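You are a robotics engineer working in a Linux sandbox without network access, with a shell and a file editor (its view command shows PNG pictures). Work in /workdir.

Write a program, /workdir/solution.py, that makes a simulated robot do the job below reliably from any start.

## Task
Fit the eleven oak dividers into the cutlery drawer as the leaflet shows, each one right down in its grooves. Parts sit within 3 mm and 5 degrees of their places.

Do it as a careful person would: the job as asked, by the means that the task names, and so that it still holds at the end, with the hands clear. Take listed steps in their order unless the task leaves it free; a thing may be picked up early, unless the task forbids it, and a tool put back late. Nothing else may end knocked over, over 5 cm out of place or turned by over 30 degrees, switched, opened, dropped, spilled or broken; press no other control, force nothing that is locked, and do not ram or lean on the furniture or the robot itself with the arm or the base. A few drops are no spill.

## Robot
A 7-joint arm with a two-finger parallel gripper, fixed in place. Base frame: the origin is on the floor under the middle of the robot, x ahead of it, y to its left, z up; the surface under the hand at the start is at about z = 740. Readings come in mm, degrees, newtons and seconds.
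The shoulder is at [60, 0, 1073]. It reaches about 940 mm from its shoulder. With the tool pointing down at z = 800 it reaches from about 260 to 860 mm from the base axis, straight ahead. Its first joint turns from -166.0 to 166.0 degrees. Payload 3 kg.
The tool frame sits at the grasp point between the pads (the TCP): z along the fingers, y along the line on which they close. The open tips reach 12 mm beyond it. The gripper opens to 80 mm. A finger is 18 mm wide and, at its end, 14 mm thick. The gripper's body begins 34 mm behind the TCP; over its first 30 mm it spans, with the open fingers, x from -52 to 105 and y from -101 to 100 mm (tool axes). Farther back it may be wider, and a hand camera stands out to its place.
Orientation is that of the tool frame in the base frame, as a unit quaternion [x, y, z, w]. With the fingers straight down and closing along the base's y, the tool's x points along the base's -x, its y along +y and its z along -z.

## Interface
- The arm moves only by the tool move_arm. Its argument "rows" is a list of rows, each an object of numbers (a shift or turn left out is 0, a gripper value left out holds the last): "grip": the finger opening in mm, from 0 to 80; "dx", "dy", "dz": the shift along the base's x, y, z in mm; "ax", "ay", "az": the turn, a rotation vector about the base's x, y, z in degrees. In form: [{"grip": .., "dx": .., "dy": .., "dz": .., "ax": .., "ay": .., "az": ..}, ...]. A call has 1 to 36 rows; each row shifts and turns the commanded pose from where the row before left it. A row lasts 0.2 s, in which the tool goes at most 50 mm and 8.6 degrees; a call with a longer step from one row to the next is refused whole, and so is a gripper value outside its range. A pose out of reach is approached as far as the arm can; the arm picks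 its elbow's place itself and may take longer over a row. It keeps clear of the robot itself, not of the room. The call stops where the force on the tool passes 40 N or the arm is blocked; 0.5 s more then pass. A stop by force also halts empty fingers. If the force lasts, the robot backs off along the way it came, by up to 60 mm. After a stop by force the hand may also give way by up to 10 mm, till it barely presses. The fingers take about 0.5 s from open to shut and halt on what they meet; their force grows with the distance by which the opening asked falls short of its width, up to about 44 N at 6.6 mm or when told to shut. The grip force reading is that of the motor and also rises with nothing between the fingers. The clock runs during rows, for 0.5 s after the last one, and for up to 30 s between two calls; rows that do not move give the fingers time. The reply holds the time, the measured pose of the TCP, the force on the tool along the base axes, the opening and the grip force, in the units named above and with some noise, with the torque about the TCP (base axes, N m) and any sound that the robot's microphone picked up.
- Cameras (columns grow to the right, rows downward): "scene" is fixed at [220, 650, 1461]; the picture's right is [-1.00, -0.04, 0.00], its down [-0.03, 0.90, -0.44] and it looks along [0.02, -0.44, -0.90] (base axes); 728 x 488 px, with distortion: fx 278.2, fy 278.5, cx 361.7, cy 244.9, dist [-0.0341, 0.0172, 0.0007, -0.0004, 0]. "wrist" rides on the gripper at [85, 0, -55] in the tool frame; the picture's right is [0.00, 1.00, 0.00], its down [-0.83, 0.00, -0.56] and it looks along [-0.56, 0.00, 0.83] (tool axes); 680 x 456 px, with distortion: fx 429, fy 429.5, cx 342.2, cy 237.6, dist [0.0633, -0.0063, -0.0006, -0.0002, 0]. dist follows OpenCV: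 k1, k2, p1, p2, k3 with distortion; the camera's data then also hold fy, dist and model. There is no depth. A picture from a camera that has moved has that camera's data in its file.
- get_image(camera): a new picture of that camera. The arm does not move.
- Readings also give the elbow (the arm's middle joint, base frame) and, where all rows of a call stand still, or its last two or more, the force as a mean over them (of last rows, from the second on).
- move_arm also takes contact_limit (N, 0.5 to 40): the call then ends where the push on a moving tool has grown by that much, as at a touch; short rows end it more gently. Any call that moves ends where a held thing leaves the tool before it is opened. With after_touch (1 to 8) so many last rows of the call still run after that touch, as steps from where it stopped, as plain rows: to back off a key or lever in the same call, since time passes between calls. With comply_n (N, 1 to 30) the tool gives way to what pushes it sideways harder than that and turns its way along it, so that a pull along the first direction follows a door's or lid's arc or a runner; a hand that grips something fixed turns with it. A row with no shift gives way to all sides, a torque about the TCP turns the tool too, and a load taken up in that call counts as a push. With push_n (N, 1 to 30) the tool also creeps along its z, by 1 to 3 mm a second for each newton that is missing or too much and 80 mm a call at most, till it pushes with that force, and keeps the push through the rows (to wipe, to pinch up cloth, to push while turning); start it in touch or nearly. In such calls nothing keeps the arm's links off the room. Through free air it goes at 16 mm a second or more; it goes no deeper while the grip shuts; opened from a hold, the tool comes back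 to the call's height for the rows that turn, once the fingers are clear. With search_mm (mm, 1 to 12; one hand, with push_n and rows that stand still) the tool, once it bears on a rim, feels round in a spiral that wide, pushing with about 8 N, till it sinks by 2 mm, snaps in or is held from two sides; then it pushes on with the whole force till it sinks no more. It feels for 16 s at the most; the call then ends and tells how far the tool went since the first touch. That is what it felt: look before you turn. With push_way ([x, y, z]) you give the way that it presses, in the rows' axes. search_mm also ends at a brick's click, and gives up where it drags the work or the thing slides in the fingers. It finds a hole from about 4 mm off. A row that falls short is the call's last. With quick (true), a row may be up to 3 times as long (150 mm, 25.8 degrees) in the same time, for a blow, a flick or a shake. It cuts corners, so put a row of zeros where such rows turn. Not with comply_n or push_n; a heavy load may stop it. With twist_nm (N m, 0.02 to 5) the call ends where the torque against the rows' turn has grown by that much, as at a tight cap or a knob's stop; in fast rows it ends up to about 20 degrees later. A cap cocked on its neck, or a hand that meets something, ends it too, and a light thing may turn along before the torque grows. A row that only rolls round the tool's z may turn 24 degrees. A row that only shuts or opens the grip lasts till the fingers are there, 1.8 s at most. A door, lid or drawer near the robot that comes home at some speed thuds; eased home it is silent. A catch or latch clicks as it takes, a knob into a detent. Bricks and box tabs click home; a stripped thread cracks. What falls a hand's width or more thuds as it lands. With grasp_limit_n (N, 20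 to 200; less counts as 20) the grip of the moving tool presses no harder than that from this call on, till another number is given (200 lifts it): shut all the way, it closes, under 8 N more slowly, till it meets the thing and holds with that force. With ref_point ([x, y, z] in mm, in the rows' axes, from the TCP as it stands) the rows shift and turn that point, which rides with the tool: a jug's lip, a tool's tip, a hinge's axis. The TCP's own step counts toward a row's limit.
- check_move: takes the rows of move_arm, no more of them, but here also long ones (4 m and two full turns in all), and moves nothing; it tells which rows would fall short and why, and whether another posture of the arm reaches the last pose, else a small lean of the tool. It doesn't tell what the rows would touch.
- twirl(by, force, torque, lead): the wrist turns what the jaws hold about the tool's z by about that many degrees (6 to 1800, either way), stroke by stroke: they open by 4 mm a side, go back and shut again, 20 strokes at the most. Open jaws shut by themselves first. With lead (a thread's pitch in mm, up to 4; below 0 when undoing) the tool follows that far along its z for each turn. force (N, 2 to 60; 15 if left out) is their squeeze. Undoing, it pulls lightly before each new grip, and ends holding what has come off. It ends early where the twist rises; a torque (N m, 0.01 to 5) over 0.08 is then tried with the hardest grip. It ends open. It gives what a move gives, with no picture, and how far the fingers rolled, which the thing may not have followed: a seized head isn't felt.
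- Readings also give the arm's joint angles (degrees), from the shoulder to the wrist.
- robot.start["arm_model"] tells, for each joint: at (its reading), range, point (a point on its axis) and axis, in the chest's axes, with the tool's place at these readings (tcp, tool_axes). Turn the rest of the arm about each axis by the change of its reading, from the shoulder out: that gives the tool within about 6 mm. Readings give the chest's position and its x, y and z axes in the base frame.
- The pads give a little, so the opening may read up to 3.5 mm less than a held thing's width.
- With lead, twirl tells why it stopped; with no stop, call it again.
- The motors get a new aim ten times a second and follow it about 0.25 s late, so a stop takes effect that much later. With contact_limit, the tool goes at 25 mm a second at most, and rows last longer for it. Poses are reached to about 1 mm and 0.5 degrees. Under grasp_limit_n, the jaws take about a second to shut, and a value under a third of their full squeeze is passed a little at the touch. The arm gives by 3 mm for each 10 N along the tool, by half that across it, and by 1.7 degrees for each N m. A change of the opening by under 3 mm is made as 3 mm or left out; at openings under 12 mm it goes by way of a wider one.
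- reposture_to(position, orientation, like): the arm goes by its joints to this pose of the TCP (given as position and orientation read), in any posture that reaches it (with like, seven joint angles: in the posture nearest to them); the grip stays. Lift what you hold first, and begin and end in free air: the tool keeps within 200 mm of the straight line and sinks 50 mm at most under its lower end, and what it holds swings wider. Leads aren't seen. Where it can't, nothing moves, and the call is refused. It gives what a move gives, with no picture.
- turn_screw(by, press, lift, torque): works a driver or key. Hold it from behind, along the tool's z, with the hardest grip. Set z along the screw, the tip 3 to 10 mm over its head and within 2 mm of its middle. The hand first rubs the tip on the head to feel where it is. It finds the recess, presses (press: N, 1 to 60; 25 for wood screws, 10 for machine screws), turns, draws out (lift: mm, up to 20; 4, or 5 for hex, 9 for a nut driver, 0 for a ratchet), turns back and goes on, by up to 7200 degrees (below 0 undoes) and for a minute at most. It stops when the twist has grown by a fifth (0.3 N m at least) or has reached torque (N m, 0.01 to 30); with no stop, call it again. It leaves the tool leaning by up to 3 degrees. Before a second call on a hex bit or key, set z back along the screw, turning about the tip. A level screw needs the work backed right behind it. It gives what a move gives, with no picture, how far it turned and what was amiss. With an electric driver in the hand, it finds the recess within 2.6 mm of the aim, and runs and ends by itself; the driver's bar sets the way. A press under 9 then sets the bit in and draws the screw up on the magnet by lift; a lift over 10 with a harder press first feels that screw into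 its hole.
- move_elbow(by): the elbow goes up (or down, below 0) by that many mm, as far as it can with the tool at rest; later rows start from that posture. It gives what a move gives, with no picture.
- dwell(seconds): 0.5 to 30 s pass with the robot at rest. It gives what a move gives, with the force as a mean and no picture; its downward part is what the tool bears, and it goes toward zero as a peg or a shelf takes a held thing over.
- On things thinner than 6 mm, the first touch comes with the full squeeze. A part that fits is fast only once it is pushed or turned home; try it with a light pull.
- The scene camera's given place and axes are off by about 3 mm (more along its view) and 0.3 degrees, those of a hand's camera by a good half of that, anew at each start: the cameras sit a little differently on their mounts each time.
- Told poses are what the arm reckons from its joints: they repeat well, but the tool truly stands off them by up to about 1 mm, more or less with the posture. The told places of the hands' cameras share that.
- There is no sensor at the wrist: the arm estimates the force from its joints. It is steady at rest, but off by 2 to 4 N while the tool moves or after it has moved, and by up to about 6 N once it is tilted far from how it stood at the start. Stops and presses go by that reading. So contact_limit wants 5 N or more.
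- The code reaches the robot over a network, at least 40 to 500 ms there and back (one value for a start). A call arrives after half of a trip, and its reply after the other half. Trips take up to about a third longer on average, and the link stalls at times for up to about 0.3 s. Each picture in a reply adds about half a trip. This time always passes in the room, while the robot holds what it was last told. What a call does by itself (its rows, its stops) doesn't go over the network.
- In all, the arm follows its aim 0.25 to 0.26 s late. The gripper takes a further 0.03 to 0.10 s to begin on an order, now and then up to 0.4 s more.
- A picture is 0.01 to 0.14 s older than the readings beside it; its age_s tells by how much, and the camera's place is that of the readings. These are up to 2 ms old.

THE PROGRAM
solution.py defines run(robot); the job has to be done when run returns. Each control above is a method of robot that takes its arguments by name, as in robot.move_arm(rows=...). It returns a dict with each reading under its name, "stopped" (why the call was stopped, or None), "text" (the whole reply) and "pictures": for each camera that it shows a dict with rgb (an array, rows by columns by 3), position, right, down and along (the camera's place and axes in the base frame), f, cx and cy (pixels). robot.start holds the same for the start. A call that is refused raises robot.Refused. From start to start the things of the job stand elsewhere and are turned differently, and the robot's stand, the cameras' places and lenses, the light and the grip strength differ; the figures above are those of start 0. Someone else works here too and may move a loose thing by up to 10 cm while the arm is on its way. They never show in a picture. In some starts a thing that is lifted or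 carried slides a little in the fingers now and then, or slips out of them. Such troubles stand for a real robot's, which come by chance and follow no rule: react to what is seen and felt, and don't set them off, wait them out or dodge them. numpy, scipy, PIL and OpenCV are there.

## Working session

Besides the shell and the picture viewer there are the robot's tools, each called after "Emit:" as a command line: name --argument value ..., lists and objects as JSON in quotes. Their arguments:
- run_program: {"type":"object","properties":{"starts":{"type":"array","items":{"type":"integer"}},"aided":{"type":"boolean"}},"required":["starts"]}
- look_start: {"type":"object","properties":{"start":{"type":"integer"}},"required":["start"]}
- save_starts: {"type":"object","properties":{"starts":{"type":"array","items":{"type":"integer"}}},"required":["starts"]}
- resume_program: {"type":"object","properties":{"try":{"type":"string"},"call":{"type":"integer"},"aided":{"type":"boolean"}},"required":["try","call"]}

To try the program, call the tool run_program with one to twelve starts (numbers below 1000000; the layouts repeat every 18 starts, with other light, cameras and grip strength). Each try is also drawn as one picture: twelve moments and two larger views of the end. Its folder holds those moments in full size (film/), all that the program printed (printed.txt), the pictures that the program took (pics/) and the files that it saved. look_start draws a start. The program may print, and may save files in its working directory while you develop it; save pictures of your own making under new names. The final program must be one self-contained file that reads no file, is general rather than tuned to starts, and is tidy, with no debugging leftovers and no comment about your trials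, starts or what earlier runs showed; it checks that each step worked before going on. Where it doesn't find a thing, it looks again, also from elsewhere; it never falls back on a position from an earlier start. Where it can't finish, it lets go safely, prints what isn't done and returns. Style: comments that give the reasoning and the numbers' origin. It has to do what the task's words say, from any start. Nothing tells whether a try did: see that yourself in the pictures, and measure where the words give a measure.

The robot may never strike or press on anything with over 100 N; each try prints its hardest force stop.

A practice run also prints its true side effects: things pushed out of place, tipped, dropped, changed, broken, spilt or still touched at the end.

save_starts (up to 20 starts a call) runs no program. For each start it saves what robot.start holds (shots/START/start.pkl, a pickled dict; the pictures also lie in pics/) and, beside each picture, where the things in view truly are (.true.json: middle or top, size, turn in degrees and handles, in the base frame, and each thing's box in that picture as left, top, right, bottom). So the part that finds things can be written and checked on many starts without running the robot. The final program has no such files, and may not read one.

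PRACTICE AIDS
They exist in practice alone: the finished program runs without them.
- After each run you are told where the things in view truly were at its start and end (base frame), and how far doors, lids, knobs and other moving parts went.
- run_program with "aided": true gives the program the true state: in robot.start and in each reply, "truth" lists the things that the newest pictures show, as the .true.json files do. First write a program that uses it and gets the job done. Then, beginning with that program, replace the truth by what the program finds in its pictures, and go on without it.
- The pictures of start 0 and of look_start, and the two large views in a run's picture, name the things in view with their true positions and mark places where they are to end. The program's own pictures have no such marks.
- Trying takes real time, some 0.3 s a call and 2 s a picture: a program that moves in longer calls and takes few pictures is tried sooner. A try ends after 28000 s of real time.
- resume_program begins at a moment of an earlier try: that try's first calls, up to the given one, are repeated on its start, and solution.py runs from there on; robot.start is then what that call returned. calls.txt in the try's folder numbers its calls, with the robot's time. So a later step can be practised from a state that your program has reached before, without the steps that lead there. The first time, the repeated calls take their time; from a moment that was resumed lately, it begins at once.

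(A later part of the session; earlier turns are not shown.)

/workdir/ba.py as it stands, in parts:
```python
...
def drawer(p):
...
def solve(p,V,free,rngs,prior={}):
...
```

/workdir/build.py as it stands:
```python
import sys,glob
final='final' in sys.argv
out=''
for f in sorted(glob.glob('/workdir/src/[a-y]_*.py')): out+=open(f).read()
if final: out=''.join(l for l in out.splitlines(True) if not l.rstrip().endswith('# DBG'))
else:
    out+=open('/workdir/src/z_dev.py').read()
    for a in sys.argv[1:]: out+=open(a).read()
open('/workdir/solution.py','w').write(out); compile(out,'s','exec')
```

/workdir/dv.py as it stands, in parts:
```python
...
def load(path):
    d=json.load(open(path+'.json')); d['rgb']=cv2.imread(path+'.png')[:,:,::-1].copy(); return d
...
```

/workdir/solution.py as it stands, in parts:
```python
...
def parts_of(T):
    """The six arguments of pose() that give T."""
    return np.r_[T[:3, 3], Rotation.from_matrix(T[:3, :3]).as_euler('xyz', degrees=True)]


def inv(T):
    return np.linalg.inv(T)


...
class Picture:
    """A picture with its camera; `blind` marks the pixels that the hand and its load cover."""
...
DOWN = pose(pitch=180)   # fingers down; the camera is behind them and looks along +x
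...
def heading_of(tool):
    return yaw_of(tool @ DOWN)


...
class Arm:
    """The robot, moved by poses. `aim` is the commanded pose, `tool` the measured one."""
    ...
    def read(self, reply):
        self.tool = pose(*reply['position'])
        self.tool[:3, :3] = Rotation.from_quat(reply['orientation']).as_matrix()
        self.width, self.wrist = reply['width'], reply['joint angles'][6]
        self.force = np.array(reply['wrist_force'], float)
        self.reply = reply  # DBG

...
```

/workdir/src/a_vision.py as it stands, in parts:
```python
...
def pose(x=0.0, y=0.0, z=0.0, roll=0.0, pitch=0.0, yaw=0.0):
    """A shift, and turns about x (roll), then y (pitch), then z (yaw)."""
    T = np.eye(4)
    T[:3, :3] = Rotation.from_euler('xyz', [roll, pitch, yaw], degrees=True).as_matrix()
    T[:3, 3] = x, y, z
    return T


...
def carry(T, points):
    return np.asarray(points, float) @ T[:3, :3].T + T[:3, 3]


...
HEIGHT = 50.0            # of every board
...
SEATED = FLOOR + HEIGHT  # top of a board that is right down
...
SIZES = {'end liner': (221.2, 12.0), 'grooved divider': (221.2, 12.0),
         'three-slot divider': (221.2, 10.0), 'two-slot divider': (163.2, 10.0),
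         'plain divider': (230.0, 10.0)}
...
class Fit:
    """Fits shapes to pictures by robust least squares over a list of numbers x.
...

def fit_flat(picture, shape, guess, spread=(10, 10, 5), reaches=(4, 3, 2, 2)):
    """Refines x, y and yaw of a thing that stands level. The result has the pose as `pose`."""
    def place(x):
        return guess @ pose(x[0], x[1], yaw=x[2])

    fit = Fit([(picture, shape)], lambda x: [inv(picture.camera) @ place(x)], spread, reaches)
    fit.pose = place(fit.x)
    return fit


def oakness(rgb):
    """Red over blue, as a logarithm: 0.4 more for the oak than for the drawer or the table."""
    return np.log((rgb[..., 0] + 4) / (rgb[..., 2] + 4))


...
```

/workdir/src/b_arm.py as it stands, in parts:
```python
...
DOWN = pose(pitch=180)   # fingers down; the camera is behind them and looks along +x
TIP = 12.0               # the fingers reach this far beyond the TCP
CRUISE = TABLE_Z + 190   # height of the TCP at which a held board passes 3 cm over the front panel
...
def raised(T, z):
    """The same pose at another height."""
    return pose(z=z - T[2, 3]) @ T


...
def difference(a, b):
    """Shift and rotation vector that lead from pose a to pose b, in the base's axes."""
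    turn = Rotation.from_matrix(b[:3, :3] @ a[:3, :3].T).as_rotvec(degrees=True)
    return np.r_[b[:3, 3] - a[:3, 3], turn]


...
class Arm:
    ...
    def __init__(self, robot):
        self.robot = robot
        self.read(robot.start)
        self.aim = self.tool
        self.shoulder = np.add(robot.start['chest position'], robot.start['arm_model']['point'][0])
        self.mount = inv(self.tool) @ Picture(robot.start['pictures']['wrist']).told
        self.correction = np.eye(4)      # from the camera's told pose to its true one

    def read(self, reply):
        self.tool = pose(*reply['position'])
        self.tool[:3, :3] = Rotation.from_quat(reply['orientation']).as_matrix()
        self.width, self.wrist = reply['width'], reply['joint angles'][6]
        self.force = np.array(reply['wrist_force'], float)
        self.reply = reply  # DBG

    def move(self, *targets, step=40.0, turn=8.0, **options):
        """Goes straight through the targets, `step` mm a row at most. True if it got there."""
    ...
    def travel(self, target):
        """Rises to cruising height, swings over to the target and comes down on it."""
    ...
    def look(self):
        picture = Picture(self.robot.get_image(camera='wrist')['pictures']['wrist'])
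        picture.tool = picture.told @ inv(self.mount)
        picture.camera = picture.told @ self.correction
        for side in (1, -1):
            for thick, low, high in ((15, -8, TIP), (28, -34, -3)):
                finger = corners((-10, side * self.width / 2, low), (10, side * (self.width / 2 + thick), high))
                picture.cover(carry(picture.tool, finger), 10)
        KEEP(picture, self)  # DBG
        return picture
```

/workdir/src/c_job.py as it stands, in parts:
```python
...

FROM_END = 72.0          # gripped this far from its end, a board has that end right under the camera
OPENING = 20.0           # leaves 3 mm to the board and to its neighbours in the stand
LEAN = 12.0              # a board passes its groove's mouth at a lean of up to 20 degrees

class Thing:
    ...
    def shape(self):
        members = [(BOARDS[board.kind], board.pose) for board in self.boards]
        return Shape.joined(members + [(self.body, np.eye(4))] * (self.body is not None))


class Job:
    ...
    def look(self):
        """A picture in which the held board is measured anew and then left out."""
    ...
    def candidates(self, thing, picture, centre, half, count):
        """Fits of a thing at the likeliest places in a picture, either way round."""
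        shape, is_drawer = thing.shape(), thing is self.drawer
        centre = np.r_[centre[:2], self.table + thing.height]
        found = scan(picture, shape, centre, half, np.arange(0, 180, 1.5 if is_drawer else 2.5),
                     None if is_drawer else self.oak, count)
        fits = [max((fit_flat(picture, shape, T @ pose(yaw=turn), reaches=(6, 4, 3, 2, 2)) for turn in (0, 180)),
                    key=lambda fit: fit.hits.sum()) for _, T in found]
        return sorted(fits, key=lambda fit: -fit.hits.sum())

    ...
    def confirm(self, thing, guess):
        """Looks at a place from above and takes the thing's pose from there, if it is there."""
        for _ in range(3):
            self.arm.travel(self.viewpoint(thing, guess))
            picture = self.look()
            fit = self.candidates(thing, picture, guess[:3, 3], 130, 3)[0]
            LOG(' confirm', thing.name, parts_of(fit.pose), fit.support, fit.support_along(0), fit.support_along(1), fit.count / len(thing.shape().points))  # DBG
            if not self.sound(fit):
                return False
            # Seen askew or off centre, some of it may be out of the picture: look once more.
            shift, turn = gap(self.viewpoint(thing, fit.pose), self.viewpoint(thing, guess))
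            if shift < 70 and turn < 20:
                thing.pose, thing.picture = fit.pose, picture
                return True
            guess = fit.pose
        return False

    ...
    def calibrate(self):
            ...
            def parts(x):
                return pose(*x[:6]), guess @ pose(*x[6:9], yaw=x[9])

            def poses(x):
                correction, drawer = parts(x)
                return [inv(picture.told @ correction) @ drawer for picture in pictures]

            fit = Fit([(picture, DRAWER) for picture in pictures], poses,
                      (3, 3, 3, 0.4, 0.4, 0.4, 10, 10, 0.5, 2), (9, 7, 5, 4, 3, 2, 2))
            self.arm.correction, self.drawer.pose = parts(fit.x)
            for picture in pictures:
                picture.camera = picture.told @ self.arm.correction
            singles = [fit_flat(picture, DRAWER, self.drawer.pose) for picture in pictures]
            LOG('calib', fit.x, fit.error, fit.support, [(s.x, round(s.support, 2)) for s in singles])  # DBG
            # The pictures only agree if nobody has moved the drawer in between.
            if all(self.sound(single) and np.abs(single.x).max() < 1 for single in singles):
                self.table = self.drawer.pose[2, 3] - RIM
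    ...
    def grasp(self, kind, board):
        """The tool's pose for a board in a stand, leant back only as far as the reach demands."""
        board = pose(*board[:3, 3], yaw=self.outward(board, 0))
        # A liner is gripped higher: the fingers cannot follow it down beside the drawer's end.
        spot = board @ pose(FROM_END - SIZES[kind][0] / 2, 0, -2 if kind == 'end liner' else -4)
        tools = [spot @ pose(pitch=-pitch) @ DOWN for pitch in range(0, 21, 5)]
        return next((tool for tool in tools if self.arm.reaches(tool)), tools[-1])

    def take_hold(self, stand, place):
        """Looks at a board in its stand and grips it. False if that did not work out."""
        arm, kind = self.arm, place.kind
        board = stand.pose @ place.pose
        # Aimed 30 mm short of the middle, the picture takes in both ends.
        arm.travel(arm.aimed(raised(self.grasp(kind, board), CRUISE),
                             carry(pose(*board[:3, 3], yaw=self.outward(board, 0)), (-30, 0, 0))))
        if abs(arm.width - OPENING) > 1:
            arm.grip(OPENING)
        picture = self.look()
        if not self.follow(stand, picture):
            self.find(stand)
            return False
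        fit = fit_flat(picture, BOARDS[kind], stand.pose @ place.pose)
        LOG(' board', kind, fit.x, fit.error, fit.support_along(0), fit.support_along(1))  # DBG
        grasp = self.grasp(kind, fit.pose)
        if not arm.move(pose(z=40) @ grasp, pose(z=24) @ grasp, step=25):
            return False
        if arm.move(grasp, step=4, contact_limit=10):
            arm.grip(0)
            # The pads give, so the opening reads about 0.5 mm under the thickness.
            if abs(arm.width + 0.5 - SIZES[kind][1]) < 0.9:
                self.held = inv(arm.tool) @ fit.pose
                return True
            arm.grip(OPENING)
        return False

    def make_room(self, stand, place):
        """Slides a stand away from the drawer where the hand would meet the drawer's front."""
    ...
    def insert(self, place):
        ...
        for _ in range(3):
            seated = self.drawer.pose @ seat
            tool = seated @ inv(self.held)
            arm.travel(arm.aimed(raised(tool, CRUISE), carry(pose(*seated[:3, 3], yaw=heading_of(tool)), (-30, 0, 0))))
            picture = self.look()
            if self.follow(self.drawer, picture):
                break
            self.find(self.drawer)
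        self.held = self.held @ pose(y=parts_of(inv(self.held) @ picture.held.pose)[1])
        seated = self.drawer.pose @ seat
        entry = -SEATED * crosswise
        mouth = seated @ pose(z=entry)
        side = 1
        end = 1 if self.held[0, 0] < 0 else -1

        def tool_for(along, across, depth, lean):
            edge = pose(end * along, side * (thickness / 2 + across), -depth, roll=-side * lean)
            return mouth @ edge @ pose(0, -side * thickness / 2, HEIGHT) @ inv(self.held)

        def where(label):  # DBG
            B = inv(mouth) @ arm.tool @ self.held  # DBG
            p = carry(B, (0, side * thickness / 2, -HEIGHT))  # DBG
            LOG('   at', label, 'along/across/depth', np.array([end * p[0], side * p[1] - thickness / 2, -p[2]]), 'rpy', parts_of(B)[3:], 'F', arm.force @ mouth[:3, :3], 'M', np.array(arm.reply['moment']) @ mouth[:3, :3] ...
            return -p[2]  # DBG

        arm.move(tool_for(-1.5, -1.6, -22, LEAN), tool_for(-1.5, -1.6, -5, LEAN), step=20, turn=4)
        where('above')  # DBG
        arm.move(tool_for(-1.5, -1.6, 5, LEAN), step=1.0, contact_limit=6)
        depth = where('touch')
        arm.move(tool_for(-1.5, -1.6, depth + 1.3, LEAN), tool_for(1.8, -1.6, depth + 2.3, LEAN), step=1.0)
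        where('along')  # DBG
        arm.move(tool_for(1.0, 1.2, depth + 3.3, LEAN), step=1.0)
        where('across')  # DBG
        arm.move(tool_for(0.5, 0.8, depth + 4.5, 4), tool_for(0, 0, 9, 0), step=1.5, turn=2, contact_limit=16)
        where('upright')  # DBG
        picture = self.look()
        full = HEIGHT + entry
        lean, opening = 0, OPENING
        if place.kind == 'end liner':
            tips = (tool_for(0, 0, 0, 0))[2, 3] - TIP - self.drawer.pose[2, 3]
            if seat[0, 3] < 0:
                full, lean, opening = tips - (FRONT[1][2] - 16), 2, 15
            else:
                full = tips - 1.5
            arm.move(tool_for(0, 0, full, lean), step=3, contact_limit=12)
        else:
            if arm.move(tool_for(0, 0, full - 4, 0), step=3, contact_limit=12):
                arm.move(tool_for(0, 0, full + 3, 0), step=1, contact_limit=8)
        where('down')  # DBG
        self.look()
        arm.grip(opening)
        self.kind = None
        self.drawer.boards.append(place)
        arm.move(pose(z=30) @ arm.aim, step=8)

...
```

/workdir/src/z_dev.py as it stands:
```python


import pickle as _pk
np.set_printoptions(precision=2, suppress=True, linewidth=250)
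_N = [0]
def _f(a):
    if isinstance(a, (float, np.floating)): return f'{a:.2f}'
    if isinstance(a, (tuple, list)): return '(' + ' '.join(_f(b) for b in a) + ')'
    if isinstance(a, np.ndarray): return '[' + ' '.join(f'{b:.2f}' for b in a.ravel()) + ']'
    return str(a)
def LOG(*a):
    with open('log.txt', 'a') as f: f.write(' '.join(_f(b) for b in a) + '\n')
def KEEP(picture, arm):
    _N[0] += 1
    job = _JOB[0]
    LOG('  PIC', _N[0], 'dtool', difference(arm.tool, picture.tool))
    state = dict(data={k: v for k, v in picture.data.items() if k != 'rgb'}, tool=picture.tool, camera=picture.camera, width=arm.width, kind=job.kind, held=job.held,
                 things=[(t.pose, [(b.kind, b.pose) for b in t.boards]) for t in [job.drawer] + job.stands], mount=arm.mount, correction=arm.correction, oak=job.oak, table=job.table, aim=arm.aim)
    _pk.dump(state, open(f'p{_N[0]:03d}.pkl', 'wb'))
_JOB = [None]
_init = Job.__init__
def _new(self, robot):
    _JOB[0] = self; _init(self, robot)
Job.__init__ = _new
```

```bash
cd /workdir && cat > pics.py <<'E'
import sys,glob,cv2,numpy as np
run=sys.argv[1]; cols=int(sys.argv[2]); F=sorted(glob.glob(f'/workdir/runs/{run}*/pics/*wrist.png'))
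ims=[]
for n in sys.argv[3:]:
    im=cv2.imread(F[int(n)]); cv2.putText(im,n,(8,28),0,1,(0,255,255),2); ims.append(im)
while len(ims)%cols: ims.append(ims[0]*0)
cv2.imwrite('/workdir/v/p.jpg',np.vstack([np.hstack(ims[i:i+cols]) for i in range(0,len(ims),cols)]),[1,92])
E
grep -n -A1 -B1 'PIC' runs/009_start7/log.txt | grep -E 'PIC|at up|at down' | cut -c1-70 | sed -n '16,45p'; ls runs/009_start7/pics/*wrist.png | wc -l; grep -c PIC runs/009_start7/log.txt; grep stopped runs/009_start7/log.txt | head -1
```

```text
59:  PIC 16 dtool [0.79 0.35 0.03 0.09 -0.02 0.03]
71-   at upright along/across/depth [-1.18 0.77 7.81] rpy [0.07 1.26 -
72:  PIC 17 dtool [0.82 0.28 -0.12 0.08 -0.11 0.10]
75-   at down along/across/depth [-1.64 1.15 14.35] rpy [-1.57 1.55 0.
76:  PIC 18 dtool [0.75 0.48 -0.13 0.12 -0.08 0.06]
84:  PIC 19 dtool [0.43 -0.32 -0.17 -0.09 -0.11 0.13]
92:  PIC 20 dtool [0.43 -0.28 -0.09 -0.08 -0.07 0.11]
104-   at upright along/across/depth [1.60 0.63 7.43] rpy [0.08 0.97 0
105:  PIC 21 dtool [0.37 -0.26 -0.10 -0.06 -0.06 0.02]
108-   at down along/across/depth [1.07 0.52 19.84] rpy [-0.07 0.66 0.
109:  PIC 22 dtool [0.22 -0.22 -0.17 -0.04 -0.01 0.11]
115:  PIC 23 dtool [0.41 -0.13 0.05 -0.07 -0.03 0.05]
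123:  PIC 24 dtool [0.35 -0.22 0.01 -0.03 -0.04 0.09]
127:  PIC 25 dtool [0.59 -0.38 0.14 -0.08 -0.10 -0.03]
131:  PIC 26 dtool [0.50 -0.17 0.01 -0.14 -0.12 0.01]
135:  PIC 27 dtool [0.40 -0.46 -0.29 -0.11 -0.02 0.03]
139:  PIC 28 dtool [0.41 -0.08 -0.07 -0.05 -0.11 0.05]
143:  PIC 29 dtool [0.37 -0.48 0.09 0.03 -0.15 0.09]
155-   at upright along/across/depth [1.03 1.14 8.32] rpy [0.14 0.20 -
156:  PIC 30 dtool [0.39 -0.38 0.20 -0.07 -0.13 0.03]
160-   at down along/across/depth [1.08 0.72 56.29] rpy [0.04 -0.00 -0
161:  PIC 31 dtool [0.67 -0.27 -0.07 -0.00 -0.07 0.08]
167:  PIC 32 dtool [0.18 -0.30 -0.00 0.01 -0.06 0.14]
175:  PIC 33 dtool [0.30 -0.37 -0.09 -0.06 -0.10 0.06]
187-   at upright along/across/depth [1.34 1.26 7.78] rpy [-0.04 -0.34
188:  PIC 34 dtool [0.57 -0.26 0.05 -0.07 -0.08 0.04]
192-   at down along/across/depth [1.33 0.62 55.98] rpy [-0.04 -0.34 0
193:  PIC 35 dtool [0.48 -0.36 -0.05 -0.05 -0.06 0.02]
199:  PIC 36 dtool [0.13 -0.25 0.11 -0.07 -0.05 0.06]
207:  PIC 37 dtool [0.21 -0.43 -0.22 -0.10 -0.10 -0.05]
65
64
  mv 10 e [1.15 -0.58 2.81 0.29 -0.57 -0.22] F [-1.40 -0.30 2.20] M (-0.23 -0.06 0.08) w 11.50 j7 -165.30 t 102.20 stopped in row 11: the force on the tool changed by as much as was asked; the commanded pose now lies on the row's line, as far along as the tool got
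```

```bash
cd /workdir && python pics.py 009 3 16 17 18 20 21 22 24 30 31
```

```text
(no output)
```

View /workdir/v/p.jpg

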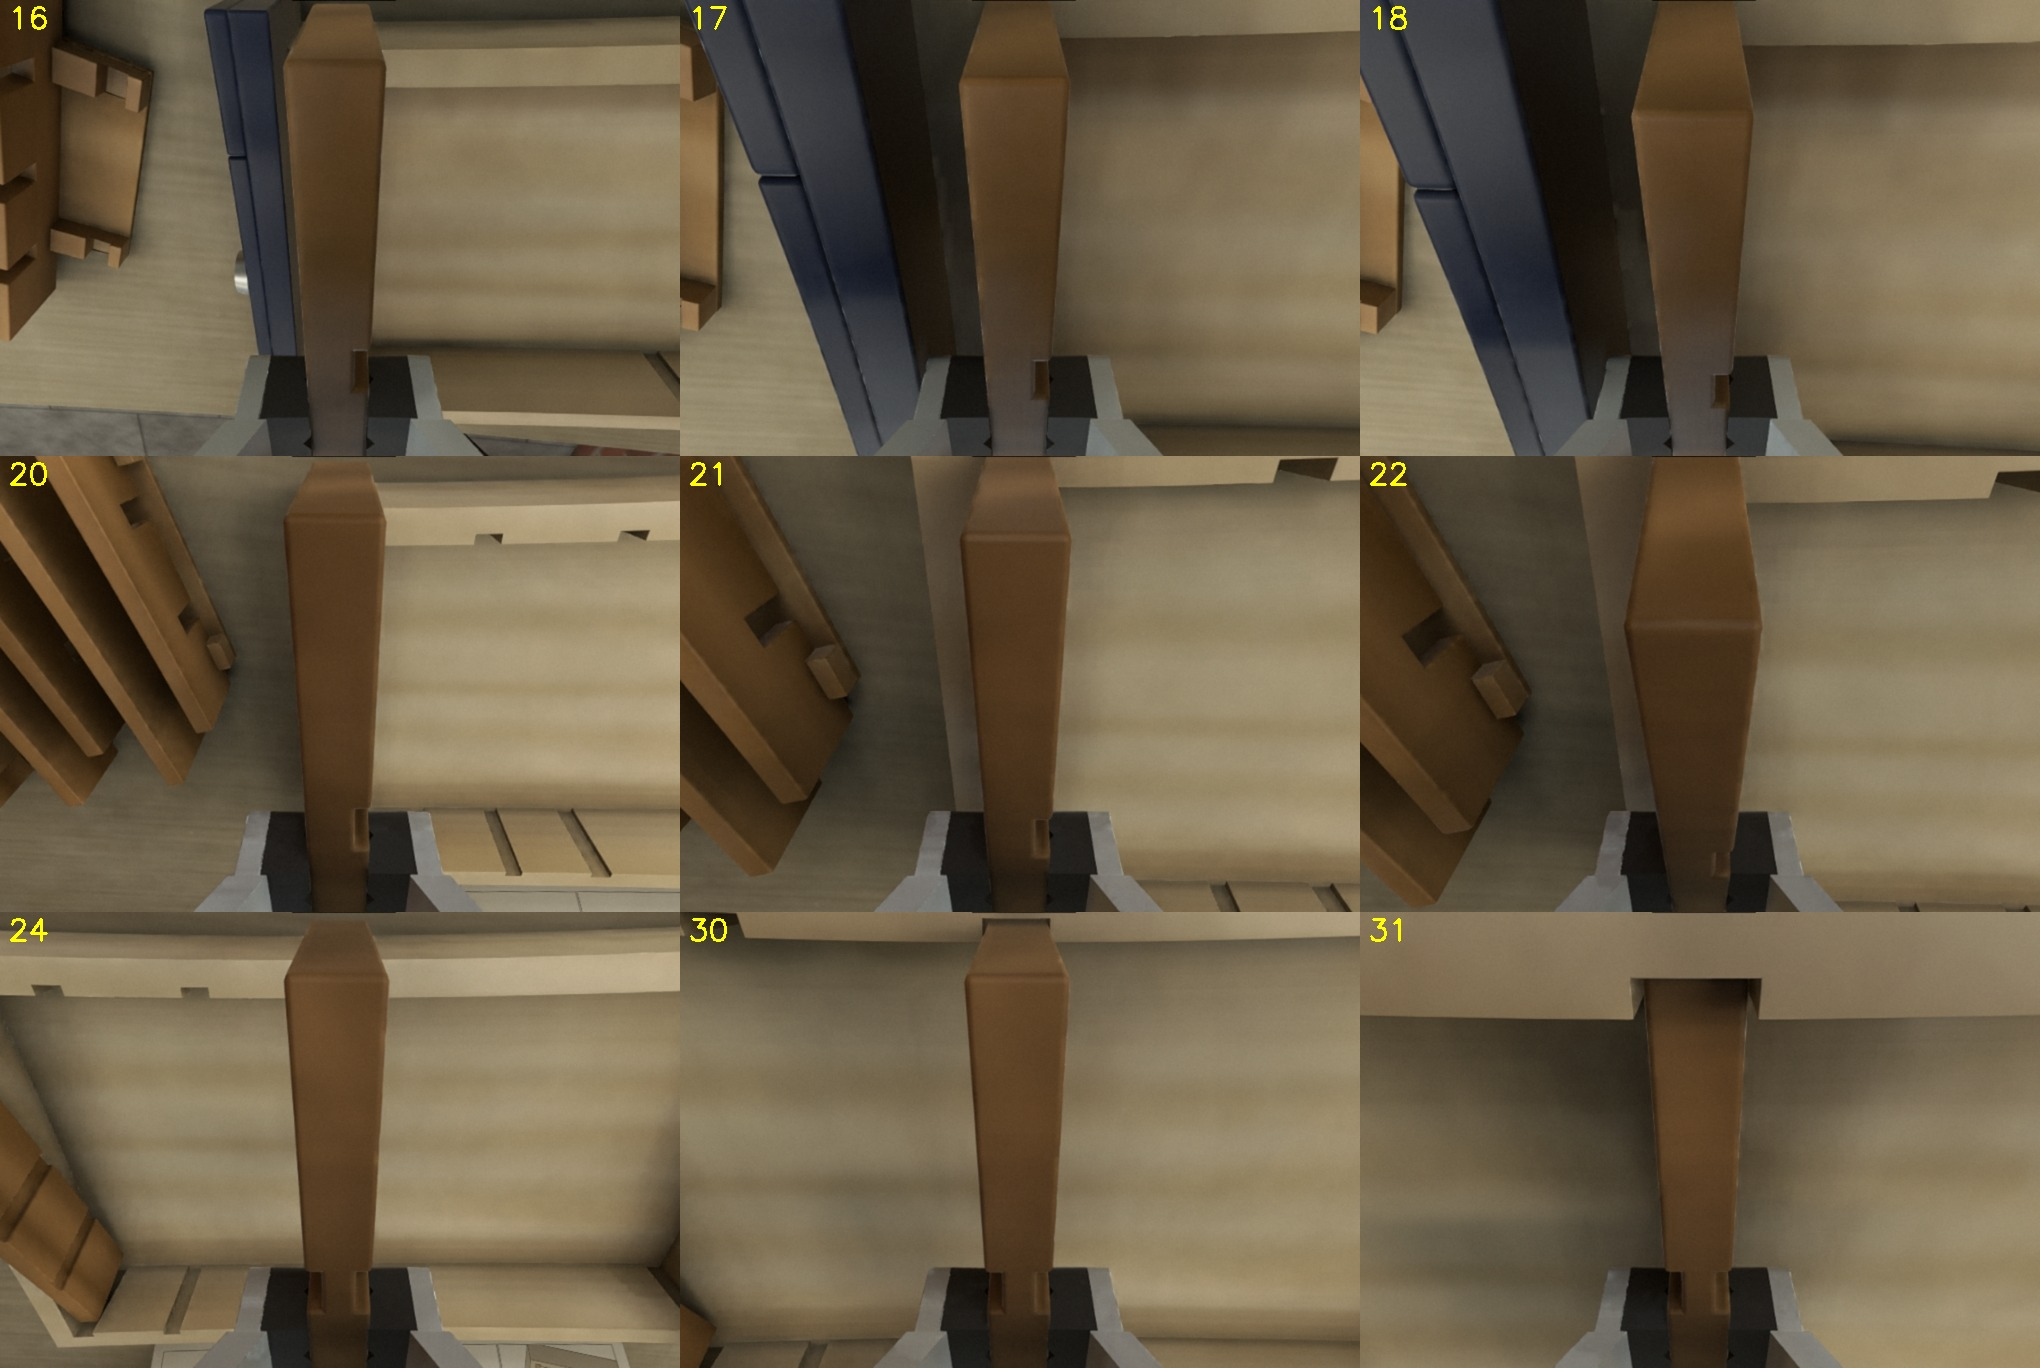

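```bash
cd /workdir && cat > /tmp/d.py <<'E'
import sys,pickle,re; sys.path[:0]=['/workdir']
from solution import *
run=sys.argv[1]
L=[l for l in open(run+'/log.txt') if 'PIC' in l]
A=[];b=[];A2=[];b2=[]
for l in L:
    n=int(l.split()[1]); d=np.array(l.split('[')[1].split(']')[0].split(),float)
    s=pickle.load(open(f'{run}/p{n:03d}.pkl','rb')); R=s['tool'][:3,:3]
    A.append(np.c_[R,np.eye(3)]); b.append(d[:3]); b2.append(d[3:])
    if n<18 or n%6==0: print(n,round(heading_of(s['tool'])),s['tool'][:3,3],d,s['data']['age_s'])
A=np.vstack(A)
for bb in (b,b2):
    bb=np.concatenate(bb); x=np.linalg.solve(A.T@A+1e-2*np.eye(6),A.T@bb); print(x,(A@x-bb).reshape(-1,3).std(0))
print(parts_of(s['mount']))
E
python /tmp/d.py runs/009_start7
```

```text
1 80 [ 130.08  393.5  1130.53] [ 0.48 -0.3   0.03 -0.07 -0.19  0.03] 0.035
2 42 [ 358.11  267.59 1130.41] [ 0.21 -0.11  0.11 -0.03 -0.05  0.01] 0.027
3 5 [ 458.9    34.84 1129.55] [ 0.1   0.04  0.05 -0.02 -0.01  0.08] 0.028
4 52 [ 335.78  302.45 1068.39] [ 0.48 -0.55 -0.01 -0.08 -0.1  -0.03] 0.028
5 52 [ 337.08  303.24 1068.37] [ 0.48 -0.36  0.07 -0.1  -0.1  -0.03] 0.048
6 52 [ 365.38  279.66 1068.  ] [ 0.48 -0.24 -0.2  -0.08 -0.1  -0.03] 0.025
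7 52 [ 322.79  314.07 1068.31] [ 0.49 -0.23  0.01 -0.07 -0.1  -0.03] 0.031
8 112 [ 454.67  311.75 1026.79] [ 0.57  0.05  0.19 -0.   -0.1   0.02] 0.031
9 52 [ 406.13  390.41 1078.02] [ 0.73 -0.09  0.02 -0.07 -0.15  0.17] 0.021
10 -8 [ 315.69  418.72 1027.43] [ 0.19  0.12  0.13 -0.09 -0.09  0.09] 0.031
11 52 [342.6  309.79 982.7 ] [-0.1  -0.41 -0.3   0.03 -0.01 -0.03] 0.034
12 31 [ 73.18 662.68 981.4 ] [ 0.48 -0.22  0.1  -0.11 -0.07  0.09] 0.016
13 66 [645.46  51.89 980.81] [ 0.76 -0.31 -0.19 -0.05 -0.2  -0.02] 0.017
14 31 [ 77.67 666.18 930.1 ] [ 0.37 -0.32 -0.2  -0.08 -0.01  0.1 ] 0.024
15 31 [109.37 613.03 930.67] [ 0.17 -0.17  0.07  0.01 -0.04  0.04] 0.045
16 -128 [299.59 588.15 930.33] [ 0.79  0.35  0.03  0.09 -0.02  0.03] 0.044
17 -128 [279.42 562.88 848.08] [ 0.82  0.28 -0.12  0.08 -0.11  0.1 ] 0.041
18 -128 [280.65 562.28 841.87] [ 0.75  0.48 -0.13  0.12 -0.08  0.06] 0.021
24 52 [400.25 335.08 929.71] [ 0.35 -0.22  0.01 -0.03 -0.04  0.09] 0.041
30 52 [418.69 359.72 844.8 ] [ 0.39 -0.38  0.2  -0.07 -0.13  0.03] 0.027
36 31 [ 41.83 726.45 930.51] [ 0.13 -0.25  0.11 -0.07 -0.05  0.06] 0.038
42 142 [515.46 332.1  845.01] [ 0.96 -0.3   0.01  0.1  -0.19  0.07] 0.029
48 66 [692.69  35.14 929.88] [ 0.39 -0.26  0.18 -0.01 -0.12  0.07] 0.026
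54 52 [ 337.23  306.64 1067.68] [ 0.33 -0.46  0.08 -0.07 -0.05  0.13] 0.031
60 5 [ 459.11   34.86 1130.1 ] [ 0.31  0.06  0.   -0.11 -0.02  0.17] 0.019
[ 0.41 -0.04 -0.99  0.61  0.05 -1.02] [0.15 0.12 0.12]
[ 0.07  0.05  0.23  0.03 -0.06  0.29] [0.04 0.05 0.05]
[ 84.7    0.06 -53.9  -34.26   0.07  89.99]
```

```bash
cd /workdir && cat > /tmp/e.py <<'E'
import sys,pickle; sys.path[:0]=['/workdir']
from solution import *
P=[]
for s in range(18):
    st=pickle.load(open(f'shots/{s}/start.pkl','rb')); a=Arm.__new__(Arm); a.read(st)
    t=Picture(st['pictures']['wrist']).told
    p=parts_of(inv(a.tool)@t); P.append(p); print(s,p,st['orientation'],parts_of(inv(DOWN)@t)[3:],np.array(st['arm_model']['tcp'])+[0,0,1073]-st['position'])
print(np.mean(P,0),np.std(P,0))
E
python /tmp/e.py
```

```text
0 [ 85.2    0.2  -54.1  -34.17   0.02  89.94] [0.0, 1.0, 0.0, 0.0] [-34.17   0.02  89.94] [ 0.  -0.1  0.1]
1 [ 87.3    0.1  -53.4  -34.19   0.06  89.93] [0.0, 1.0, 0.0, 0.0] [-34.19   0.06  89.93] [-0.1  0.1  0.2]
2 [ 84.49  -0.13 -54.07 -34.21   0.02  90.01] [-0.001, 1.0, 0.0, 0.001] [-34.32   0.02  89.89] [0.2 0.1 0. ]
3 [ 84.59  -0.27 -54.17 -34.22  -0.03  90.04] [-0.002, 1.0, -0.001, 0.001] [-34.33  -0.14  89.81] [0.1 0.  0. ]
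4 [ 85.2   -0.04 -54.3  -34.21   0.09  90.  ] [-0.001, 1.0, -0.001, 0.0] [-34.21  -0.02  89.89] [ 0.2 -0.1  0. ]
5 [ 85.2   -0.4  -54.1  -34.2    0.09  90.05] [0.0, 1.0, 0.0, 0.0] [-34.2    0.09  90.05] [ 0.   0.  -0.1]
6 [ 84.4   -0.11 -53.4  -34.11   0.07  90.01] [0.0, 1.0, -0.001, 0.0] [-34.11  -0.04  90.01] [ 0.1 -0.1 -0.1]
7 [ 84.7    0.06 -53.9  -34.26   0.07  89.99] [-0.001, 1.0, -0.001, 0.0] [-34.26  -0.04  89.88] [0.1 0.  0. ]
8 [ 85.49   0.27 -54.07 -34.1   -0.07  89.98] [-0.001, 1.0, 0.0, 0.001] [-34.22  -0.07  89.86] [0. 0. 0.]
9 [ 85.7    0.1  -53.5  -34.24   0.04  89.97] [0.0, 1.0, 0.0, 0.0] [-34.24   0.04  89.97] [-0.1  0.1 -0.2]
10 [ 85.     0.47 -53.9  -34.23   0.05  90.04] [-0.001, 1.0, 0.0, 0.0] [-34.23   0.05  89.92] [ 0.2 -0.2  0. ]
11 [ 84.59   0.16 -54.07 -34.17   0.04  90.1 ] [-0.001, 1.0, -0.001, 0.001] [-34.28  -0.08  89.98] [ 0.1 -0.1  0.1]
12 [ 85.3   -0.33 -53.4  -34.25   0.03  90.14] [-0.001, 1.0, 0.0, 0.0] [-34.25   0.03  90.02] [ 0.1 -0.2 -0.1]
13 [ 84.49  -0.4  -54.07 -34.19   0.02  90.01] [0.0, 1.0, 0.0, 0.001] [-34.3    0.02  90.01] [ 0.1 -0.1 -0.1]
14 [ 84.59  -0.54 -53.67 -34.25   0.02  90.08] [-0.001, 1.0, -0.001, 0.001] [-34.37  -0.1   89.96] [-0.1 -0.3  0.1]
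15 [ 85.3    0.4  -53.5  -34.29   0.03  90.02] [0.0, 1.0, 0.0, 0.0] [-34.29   0.03  90.02] [ 0.1  0.  -0.2]
16 [ 85.4   -0.31 -53.9  -34.24  -0.07  90.1 ] [0.0, 1.0, -0.001, 0.0] [-34.24  -0.19  90.1 ] [-0.1  0.1  0. ]
17 [ 85.41  -0.33 -53.73 -34.33  -0.    90.04] [-0.001, 1.0, 0.0, -0.001] [-34.21  -0.    89.93] [0. 0. 0.]
[ 85.13  -0.06 -53.85 -34.21   0.03  90.02] [0.66 0.29 0.29 0.05 0.05 0.05]
```

```bash
cd /workdir && python - <<'E'
import re
s=open('src/b_arm.py').read()
s=s.replace('''TIP = 12.0 ''','''MOUNT = pose(85, 0, -55, roll=-34.2, yaw=90)     # the wrist camera in the tool's frame, as told
TIP = 12.0 ''')
s=s.replace('''        self.read(robot.start)
        self.aim = self.tool
''','''        # The readings lie a constant millimetre or so off the poses told with the pictures.
        # All poses here are reckoned as the pictures have them.
        self.offset = np.zeros(3)
        self.read(robot.start)
        self.aim = Picture(robot.start['pictures']['wrist']).told @ inv(MOUNT)
        self.offset, self.tool = (self.aim - self.tool)[:3, 3], self.aim
''')
s=s.replace("        self.mount = inv(self.tool) @ Picture(robot.start['pictures']['wrist']).told\n","")
s=s.replace("pose(*reply['position'])","pose(*self.offset + reply['position'])")
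s=s.replace("self.mount","MOUNT")
s=s.replace('''        KEEP(picture, self)  # DBG
''','''        KEEP(picture, self)  # DBG
        self.offset += 0.2 * (picture.tool - self.tool)[:3, 3]
        self.tool = picture.tool
''')
open('src/b_arm.py','w').write(s)
s=open('src/z_dev.py').read().replace('mount=arm.mount, ','')
open('src/z_dev.py','w').write(s)
E
cat > /tmp/x1.py <<'E'
def run(robot):
    job=Job(robot); arm=job.arm
    def err(T,label):
        p=Picture(robot.get_image(camera='wrist')['pictures']['wrist']); t=p.told@inv(MOUNT)
        d=difference(T,t); R=pose(yaw=heading_of(T))[:3,:3]
        print(label,_f(np.r_[d[:3]@R,d[3:]@R])); return t
    for k,(xy,h) in enumerate((((430,380),50),((280,560),230),((520,300),140))):
        T=pose(*xy,960,yaw=h)@pose(roll=-12)@DOWN
        arm.travel(pose(-40,-40,60)@pose(*xy,960,yaw=h)@DOWN); arm.move(pose(z=20)@T,T,step=15,turn=4)
        t=err(T,f'{k} arrive')
        for i in range(4):
            T=pose(z=-1)@T
            d=difference(t,T); C=pose(*arm.aim[:3,3]+d[:3])
            C[:3,:3]=Rotation.from_rotvec(d[3:],degrees=True).as_matrix()@arm.aim[:3,:3]
            arm.move(C); t=err(T,f'   fix{i}')
        # dither
        arm.travel(pose(-40,-40,60)@pose(*xy,960,yaw=h)@DOWN); arm.move(pose(z=20)@T,T,step=15,turn=4)
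        err(T,'  again')
        path=[]
        for i in range(24):
            a=1-i/24; ph=i*np.pi/3
            path.append(T@pose(2*a*np.cos(ph),2*a*np.sin(ph),1.5*a*np.cos(ph+1),0.7*a*np.cos(ph+2),0.7*a*np.sin(ph+2),0.7*a*np.sin(ph+4)))
        arm.move(*path,T); err(T,'  dither')
        arm.move(pose(z=-5)@T,step=1); err(pose(z=-5)@T,'  down5')
        T=pose(z=-5)@T
        for y in (0.5,1,1.5,2,1.5,1,.5,0):
            C=pose(*pose(yaw=h)[:3,1]*y)@T; arm.move(C); err(T,f'   y{y}')
E
python build.py /tmp/x1.py
```

```text
(no output)
```

Emit:
run_program --starts '[7]'

```text
start 7: the program ran to its end; ended at 124 s after 103 calls; force stops 0; side effects: none; picture: runs/010_start7/film.png
truly, at the start (base frame, mm): drawer carcass middle [400.0, 419.0, 792.0], turned -38.0 degrees; end liner middle [123.0, 733.0, 771.0], turned 31.0 degrees; end liner middle [174.0, 648.0, 771.0], turned 31.0 degrees; grooved divider middle [140.0, 705.0, 771.0], turned 31.0 degrees; three-slot divider middle [107.0, 762.0, 771.0], turned 31.0 degrees; three-slot divider middle [157.0, 677.0, 771.0], turned 31.0 degrees; two-slot divider middle [601.0, 157.0, 771.0], turned 66.0 degrees; two-slot divider middle [662.0, 131.0, 771.0], turned 66.0 degrees; two-slot divider middle [722.0, 104.0, 771.0], turned 66.0 degrees; plain divider middle [632.0, 144.0, 771.0], turned 66.0 degrees; plain divider middle [692.0, 117.0, 771.0], turned 66.0 degrees; plain divider middle [752.0, 91.0, 771.0], turned 66.0 degrees; slotted stand middle [140.0, 705.0, 749.0], turned -59.0 degrees
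truly, at the end (base frame, mm): drawer carcass middle [400.0, 419.0, 792.0], turned -38.0 degrees; end liner middle [123.0, 733.0, 771.0], turned 31.0 degrees; end liner middle [174.0, 648.0, 771.0], turned 31.0 degrees; grooved divider middle [140.0, 705.0, 771.0], turned 31.0 degrees; three-slot divider middle [107.0, 762.0, 771.0], turned 31.0 degrees; three-slot divider middle [157.0, 677.0, 771.0], turned 31.0 degrees; two-slot divider middle [722.0, 104.0, 771.0], turned 66.0 degrees; plain divider middle [692.0, 117.0, 771.0], turned 66.0 degrees; plain divider middle [752.0, 91.0, 771.0], turned 66.0 degrees; leaflet middle [598.0, 656.0, 873.0], turned -37.0 degrees
0 arrive [0.02 -0.62 -0.38 -0.24 -0.25 -0.07]
   fix0 [0.12 0.21 -0.16 0.32 0.20 -0.07]
   fix1 [0.09 0.50 0.80 -0.19 0.23 -0.09]
   fix2 [-0.01 -0.64 -0.27 -0.23 -0.26 0.43]
   fix3 [0.20 0.48 -0.21 0.27 -0.30 -0.07]
  again [0.01 -0.61 -0.29 0.10 0.12 -0.02]
  dither [0.43 -0.00 -0.20 0.06 0.13 0.19]
  down5 [0.71 0.11 -0.31 0.07 0.13 0.19]
   y0.5 [0.71 0.11 -0.32 0.07 0.14 0.19]
   y1 [-0.20 1.05 -0.21 0.07 0.13 0.19]
   y1.5 [-0.20 1.05 -0.32 0.07 0.14 0.19]
   y2 [-0.16 2.26 -0.31 0.07 0.13 0.20]
   y1.5 [-0.23 1.36 -0.29 0.07 0.12 0.17]
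   y1 [-0.23 1.36 -0.30 0.06 0.13 0.17]
   y0.5 [0.60 0.25 -0.29 0.06 0.12 0.19]
   y0 [0.60 0.25 -0.18 0.06 0.12 0.19]
1 arrive [-0.60 0.41 -0.38 -0.14 0.14 0.21]
   fix0 [0.23 0.00 -0.14 0.15 0.08 -0.20]
   fix1 [0.03 0.23 0.05 0.16 0.08 -0.21]
   fix2 [-0.21 0.01 0.18 0.11 -0.40 0.30]
   fix3 [0.21 0.06 0.24 -0.34 0.15 -0.14]
  again [-0.67 0.68 -0.63 0.16 0.13 0.15]
  dither [-0.66 0.65 -0.48 -0.13 -0.06 0.25]
  down5 [-0.61 0.56 -0.29 -0.11 -0.06 0.23]
   y0.5 [-0.69 0.49 -0.30 -0.11 -0.05 0.23]
   y1 [-0.81 1.58 -0.19 -0.11 -0.06 0.23]
   y1.5 [-0.79 1.71 -0.19 -0.11 -0.06 0.23]
   y2 [-0.58 2.71 -0.31 -0.10 -0.04 0.24]
   y1.5 [-0.58 2.71 -0.31 -0.11 -0.05 0.24]
   y1 [-0.67 1.55 -0.29 -0.11 -0.06 0.23]
   y0.5 [-0.67 1.55 -0.30 -0.12 -0.05 0.23]
   y0 [-0.81 0.51 -0.37 -0.11 -0.07 0.23]
2 arrive [-0.90 -0.45 -0.70 0.06 0.06 0.15]
   fix0 [0.10 -0.26 0.18 0.05 0.07 0.16]
   fix1 [0.07 0.24 -0.52 0.07 0.07 0.14]
   fix2 [0.31 -0.11 0.91 0.04 0.06 -0.35]
   fix3 [-0.24 -0.04 -0.82 -0.35 -0.21 -0.01]
  again [-0.18 -0.24 -0.51 -0.05 0.28 -0.11]
  dither [-0.41 0.28 -0.28 0.07 -0.09 0.27]
  down5 [-0.24 -0.24 -0.48 0.08 -0.09 0.26]
   y0.5 [-0.24 -0.24 -0.49 0.08 -0.08 0.26]
   y1 [-0.30 0.75 -0.50 0.08 -0.08 0.26]
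   y1.5 [-0.31 0.75 -0.50 0.08 -0.08 0.26]
   y2 [-0.33 1.89 -0.27 0.06 -0.10 0.27]
   y1.5 [-0.33 1.90 -0.27 0.06 -0.09 0.27]
   y1 [-0.16 0.73 -0.49 0.07 -0.08 0.25]
   y0.5 [-0.16 0.73 -0.49 0.07 -0.08 0.25]
   y0 [-0.46 -0.17 -0.20 0.05 -0.08 0.26]
```

```bash
cd /workdir && python - <<'E'
s=open('src/a_vision.py').read()
a=s.index('def fit_flat'); b=s.index('def oakness')
s=s[:a]+'''def fit_flat(picture, shape, guess, reaches=(6, 4, 3, 2, 2)):
    """Refines the pose of a thing that stands level, as `pose`.

    Its height is left a millimetre free: by that much the arm's own reckoning varies with posture.
    """
    def place(x):
        return guess @ pose(*x[:3], yaw=x[3])

    fit = Fit([(picture, shape)], lambda x: [inv(picture.camera) @ place(x)], (10, 10, 1, 5), reaches)
    fit.pose = place(fit.x)
    return fit


'''+s[b:]
open('src/a_vision.py','w').write(s)
s=open('src/c_job.py').read()
s=s.replace(", reaches=(6, 4, 3, 2, 2))",")")
s=s.replace("(3, 3, 3, 0.4, 0.4, 0.4, 10, 10, 0.5, 2)","(3, 3, 3, 0.4, 0.4, 0.4, 10, 10, 2, 2)")
s=s.replace("fit_flat(picture, thing.shape(), thing.pose)","fit_flat(picture, thing.shape(), raised(thing.pose, self.table + thing.height))")
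s=s.replace("LEAN = 12.0 ","LEAN = 18.0 ")
s=s.replace('''            if abs(arm.width + 0.5 - SIZES[kind][1]) < 0.9:
                self.held = inv(arm.tool) @ fit.pose
''','''            if abs(arm.width + 0.5 - SIZES[kind][1]) < 0.9:
                arm.look()  # DBG
                # The pads bring the board into their middle plane.
                x, _, z, _, pitch, _ = parts_of(inv(fit.pose) @ arm.tool @ DOWN)
                self.held = inv(pose(x, 0, z, pitch=pitch) @ DOWN)
                LOG(' prior', parts_of(inv(fit.pose) @ arm.tool @ DOWN))  # DBG
''')
a=s.index("        self.held = self.held @ pose(y="); b=s.index("        picture = self.look()\n        full")
s=s[:a]+'''        self.held = self.held @ pose(y=parts_of(inv(self.held) @ picture.held.pose)[1])
        seated = self.drawer.pose @ seat
        entry = -SEATED * crosswise
        mouth = seated @ pose(z=entry)
        side = 1 if place.kind == 'end liner' else np.sign(mouth[:2, 1] @ (arm.shoulder - mouth[:3, 3])[:2])
        end = np.sign(self.held[0, 0])

        def tool_for(along, across, depth, lean, rise=0.0):
            corner = np.array([end * length / 2, side * thickness / 2, 0])
            shift = end * along, side * (across - depth * np.tan(np.radians(lean))), -depth
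            tilt = pose(*corner + shift, roll=-side * lean, pitch=end * np.degrees(rise / length))
            return mouth @ tilt @ pose(*(0, 0, HEIGHT) - corner) @ inv(self.held)

        def where(label):  # DBG
            B = inv(mouth) @ arm.tool @ self.held  # DBG
            p = carry(B, [(e * length / 2, side * thickness / 2, -HEIGHT) for e in (end, -end)])  # DBG
            LOG('   at', label, 'along', end * p[0, 0] - length / 2, 'across', side * p[:, 1] - thickness / 2 + p[:, 2] * np.tan(np.radians(side * parts_of(B)[3])), 'depth', -p[:, 2], 'F', arm.force @ mouth[:3, :3] * [end, side, 1], 'M', np.array(arm.reply['moment']) @ mouth[:3, :3])  # DBG

        arm.move(tool_for(-1.2, -1.2, -25, 6, 4.5), tool_for(-1.2, -1.2, -4, LEAN, 4.5), step=20, turn=4)
        where('above')  # DBG
        for label, stage in (('dip', (-1.2, -1.2, 2.2, LEAN, 4.5)), ('along', (1.6, -1.2, 2.2, LEAN, 4.5)),
                             ('level', (1.6, -1.2, 2.2, LEAN, -0.8)), ('across', (1.0, 1.7, 2.8, LEAN, -0.4)),
                             ('upright', (0.6, 1.5, 4.5, 0)), ('in', (0.5, 0.4, 10, 0))):
            arm.move(tool_for(*stage), step=1.5, turn=2.5, contact_limit=20)
            where(label)  # DBG
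'''+s[b:]
s=s.replace("arm.move(tool_for(0, 0, full, lean)","arm.move(tool_for(0.5, 0.4, full, lean)").replace("tool_for(0, 0, full - 4, 0)","tool_for(0.5, 0.4, full - 4, 0)").replace("tool_for(0, 0, full + 3, 0)","tool_for(0.5, 0.4, full + 3, 0)")
s=s.replace("FROM_END = 72.0 ","FROM_END = 69.0 ").replace("pose(FROM_END - SIZES[kind][0] / 2, 0,","pose(FROM_END + 3 * (kind == 'two-slot divider') - SIZES[kind][0] / 2, 0,")
open('src/c_job.py','w').write(s)
E
python build.py; cat > lg.sh <<'E'
#!/bin/bash
# lg.sh run pattern
grep -E "$2" /workdir/runs/$1*/log.txt | sed 's/: the force on the tool changed.*//' | cut -c1-${3:-200}
E
chmod +x lg.sh
```

```text
(no output)
```

Emit:
run_program --starts '[7]'

```text
start 7: the program ran to its end; ended at 350 s after 175 calls; force stops 0; side effects: cd liner1 is still touched; picture: runs/011_start7/film.png
truly, at the start (base frame, mm): drawer carcass middle [400.0, 419.0, 792.0], turned -38.0 degrees; end liner middle [123.0, 733.0, 771.0], turned 31.0 degrees; end liner middle [174.0, 648.0, 771.0], turned 31.0 degrees; grooved divider middle [140.0, 705.0, 771.0], turned 31.0 degrees; three-slot divider middle [107.0, 762.0, 771.0], turned 31.0 degrees; three-slot divider middle [157.0, 677.0, 771.0], turned 31.0 degrees; two-slot divider middle [601.0, 157.0, 771.0], turned 66.0 degrees; two-slot divider middle [662.0, 131.0, 771.0], turned 66.0 degrees; two-slot divider middle [722.0, 104.0, 771.0], turned 66.0 degrees; plain divider middle [632.0, 144.0, 771.0], turned 66.0 degrees; plain divider middle [692.0, 117.0, 771.0], turned 66.0 degrees; plain divider middle [752.0, 91.0, 771.0], turned 66.0 degrees; slotted stand middle [140.0, 705.0, 749.0], turned -59.0 degrees
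truly, at the end (base frame, mm): drawer carcass middle [398.0, 421.0, 792.0], turned -38.0 degrees; end liner middle [570.0, 282.0, 805.0], turned 51.0 degrees; end liner middle [257.0, 537.0, 805.0], turned -130.0 degrees; grooved divider middle [439.0, 388.0, 777.0], turned 52.0 degrees; three-slot divider middle [524.0, 315.0, 805.0], turned 51.0 degrees; three-slot divider middle [483.0, 353.0, 777.0], turned 52.0 degrees; two-slot divider middle [601.0, 157.0, 771.0], turned 66.0 degrees; two-slot divider middle [662.0, 131.0, 771.0], turned 66.0 degrees; two-slot divider middle [722.0, 104.0, 771.0], turned 66.0 degrees; plain divider middle [632.0, 144.0, 771.0], turned 66.0 degrees; plain divider middle [692.0, 117.0, 771.0], turned 66.0 degrees; plain divider middle [752.0, 91.0, 771.0], turned 66.0 degrees; slotted stand middle [677.0, 124.0, 749.0], turned -24.0 degrees
Not done: a two-slot divider could not be taken from its stand
```

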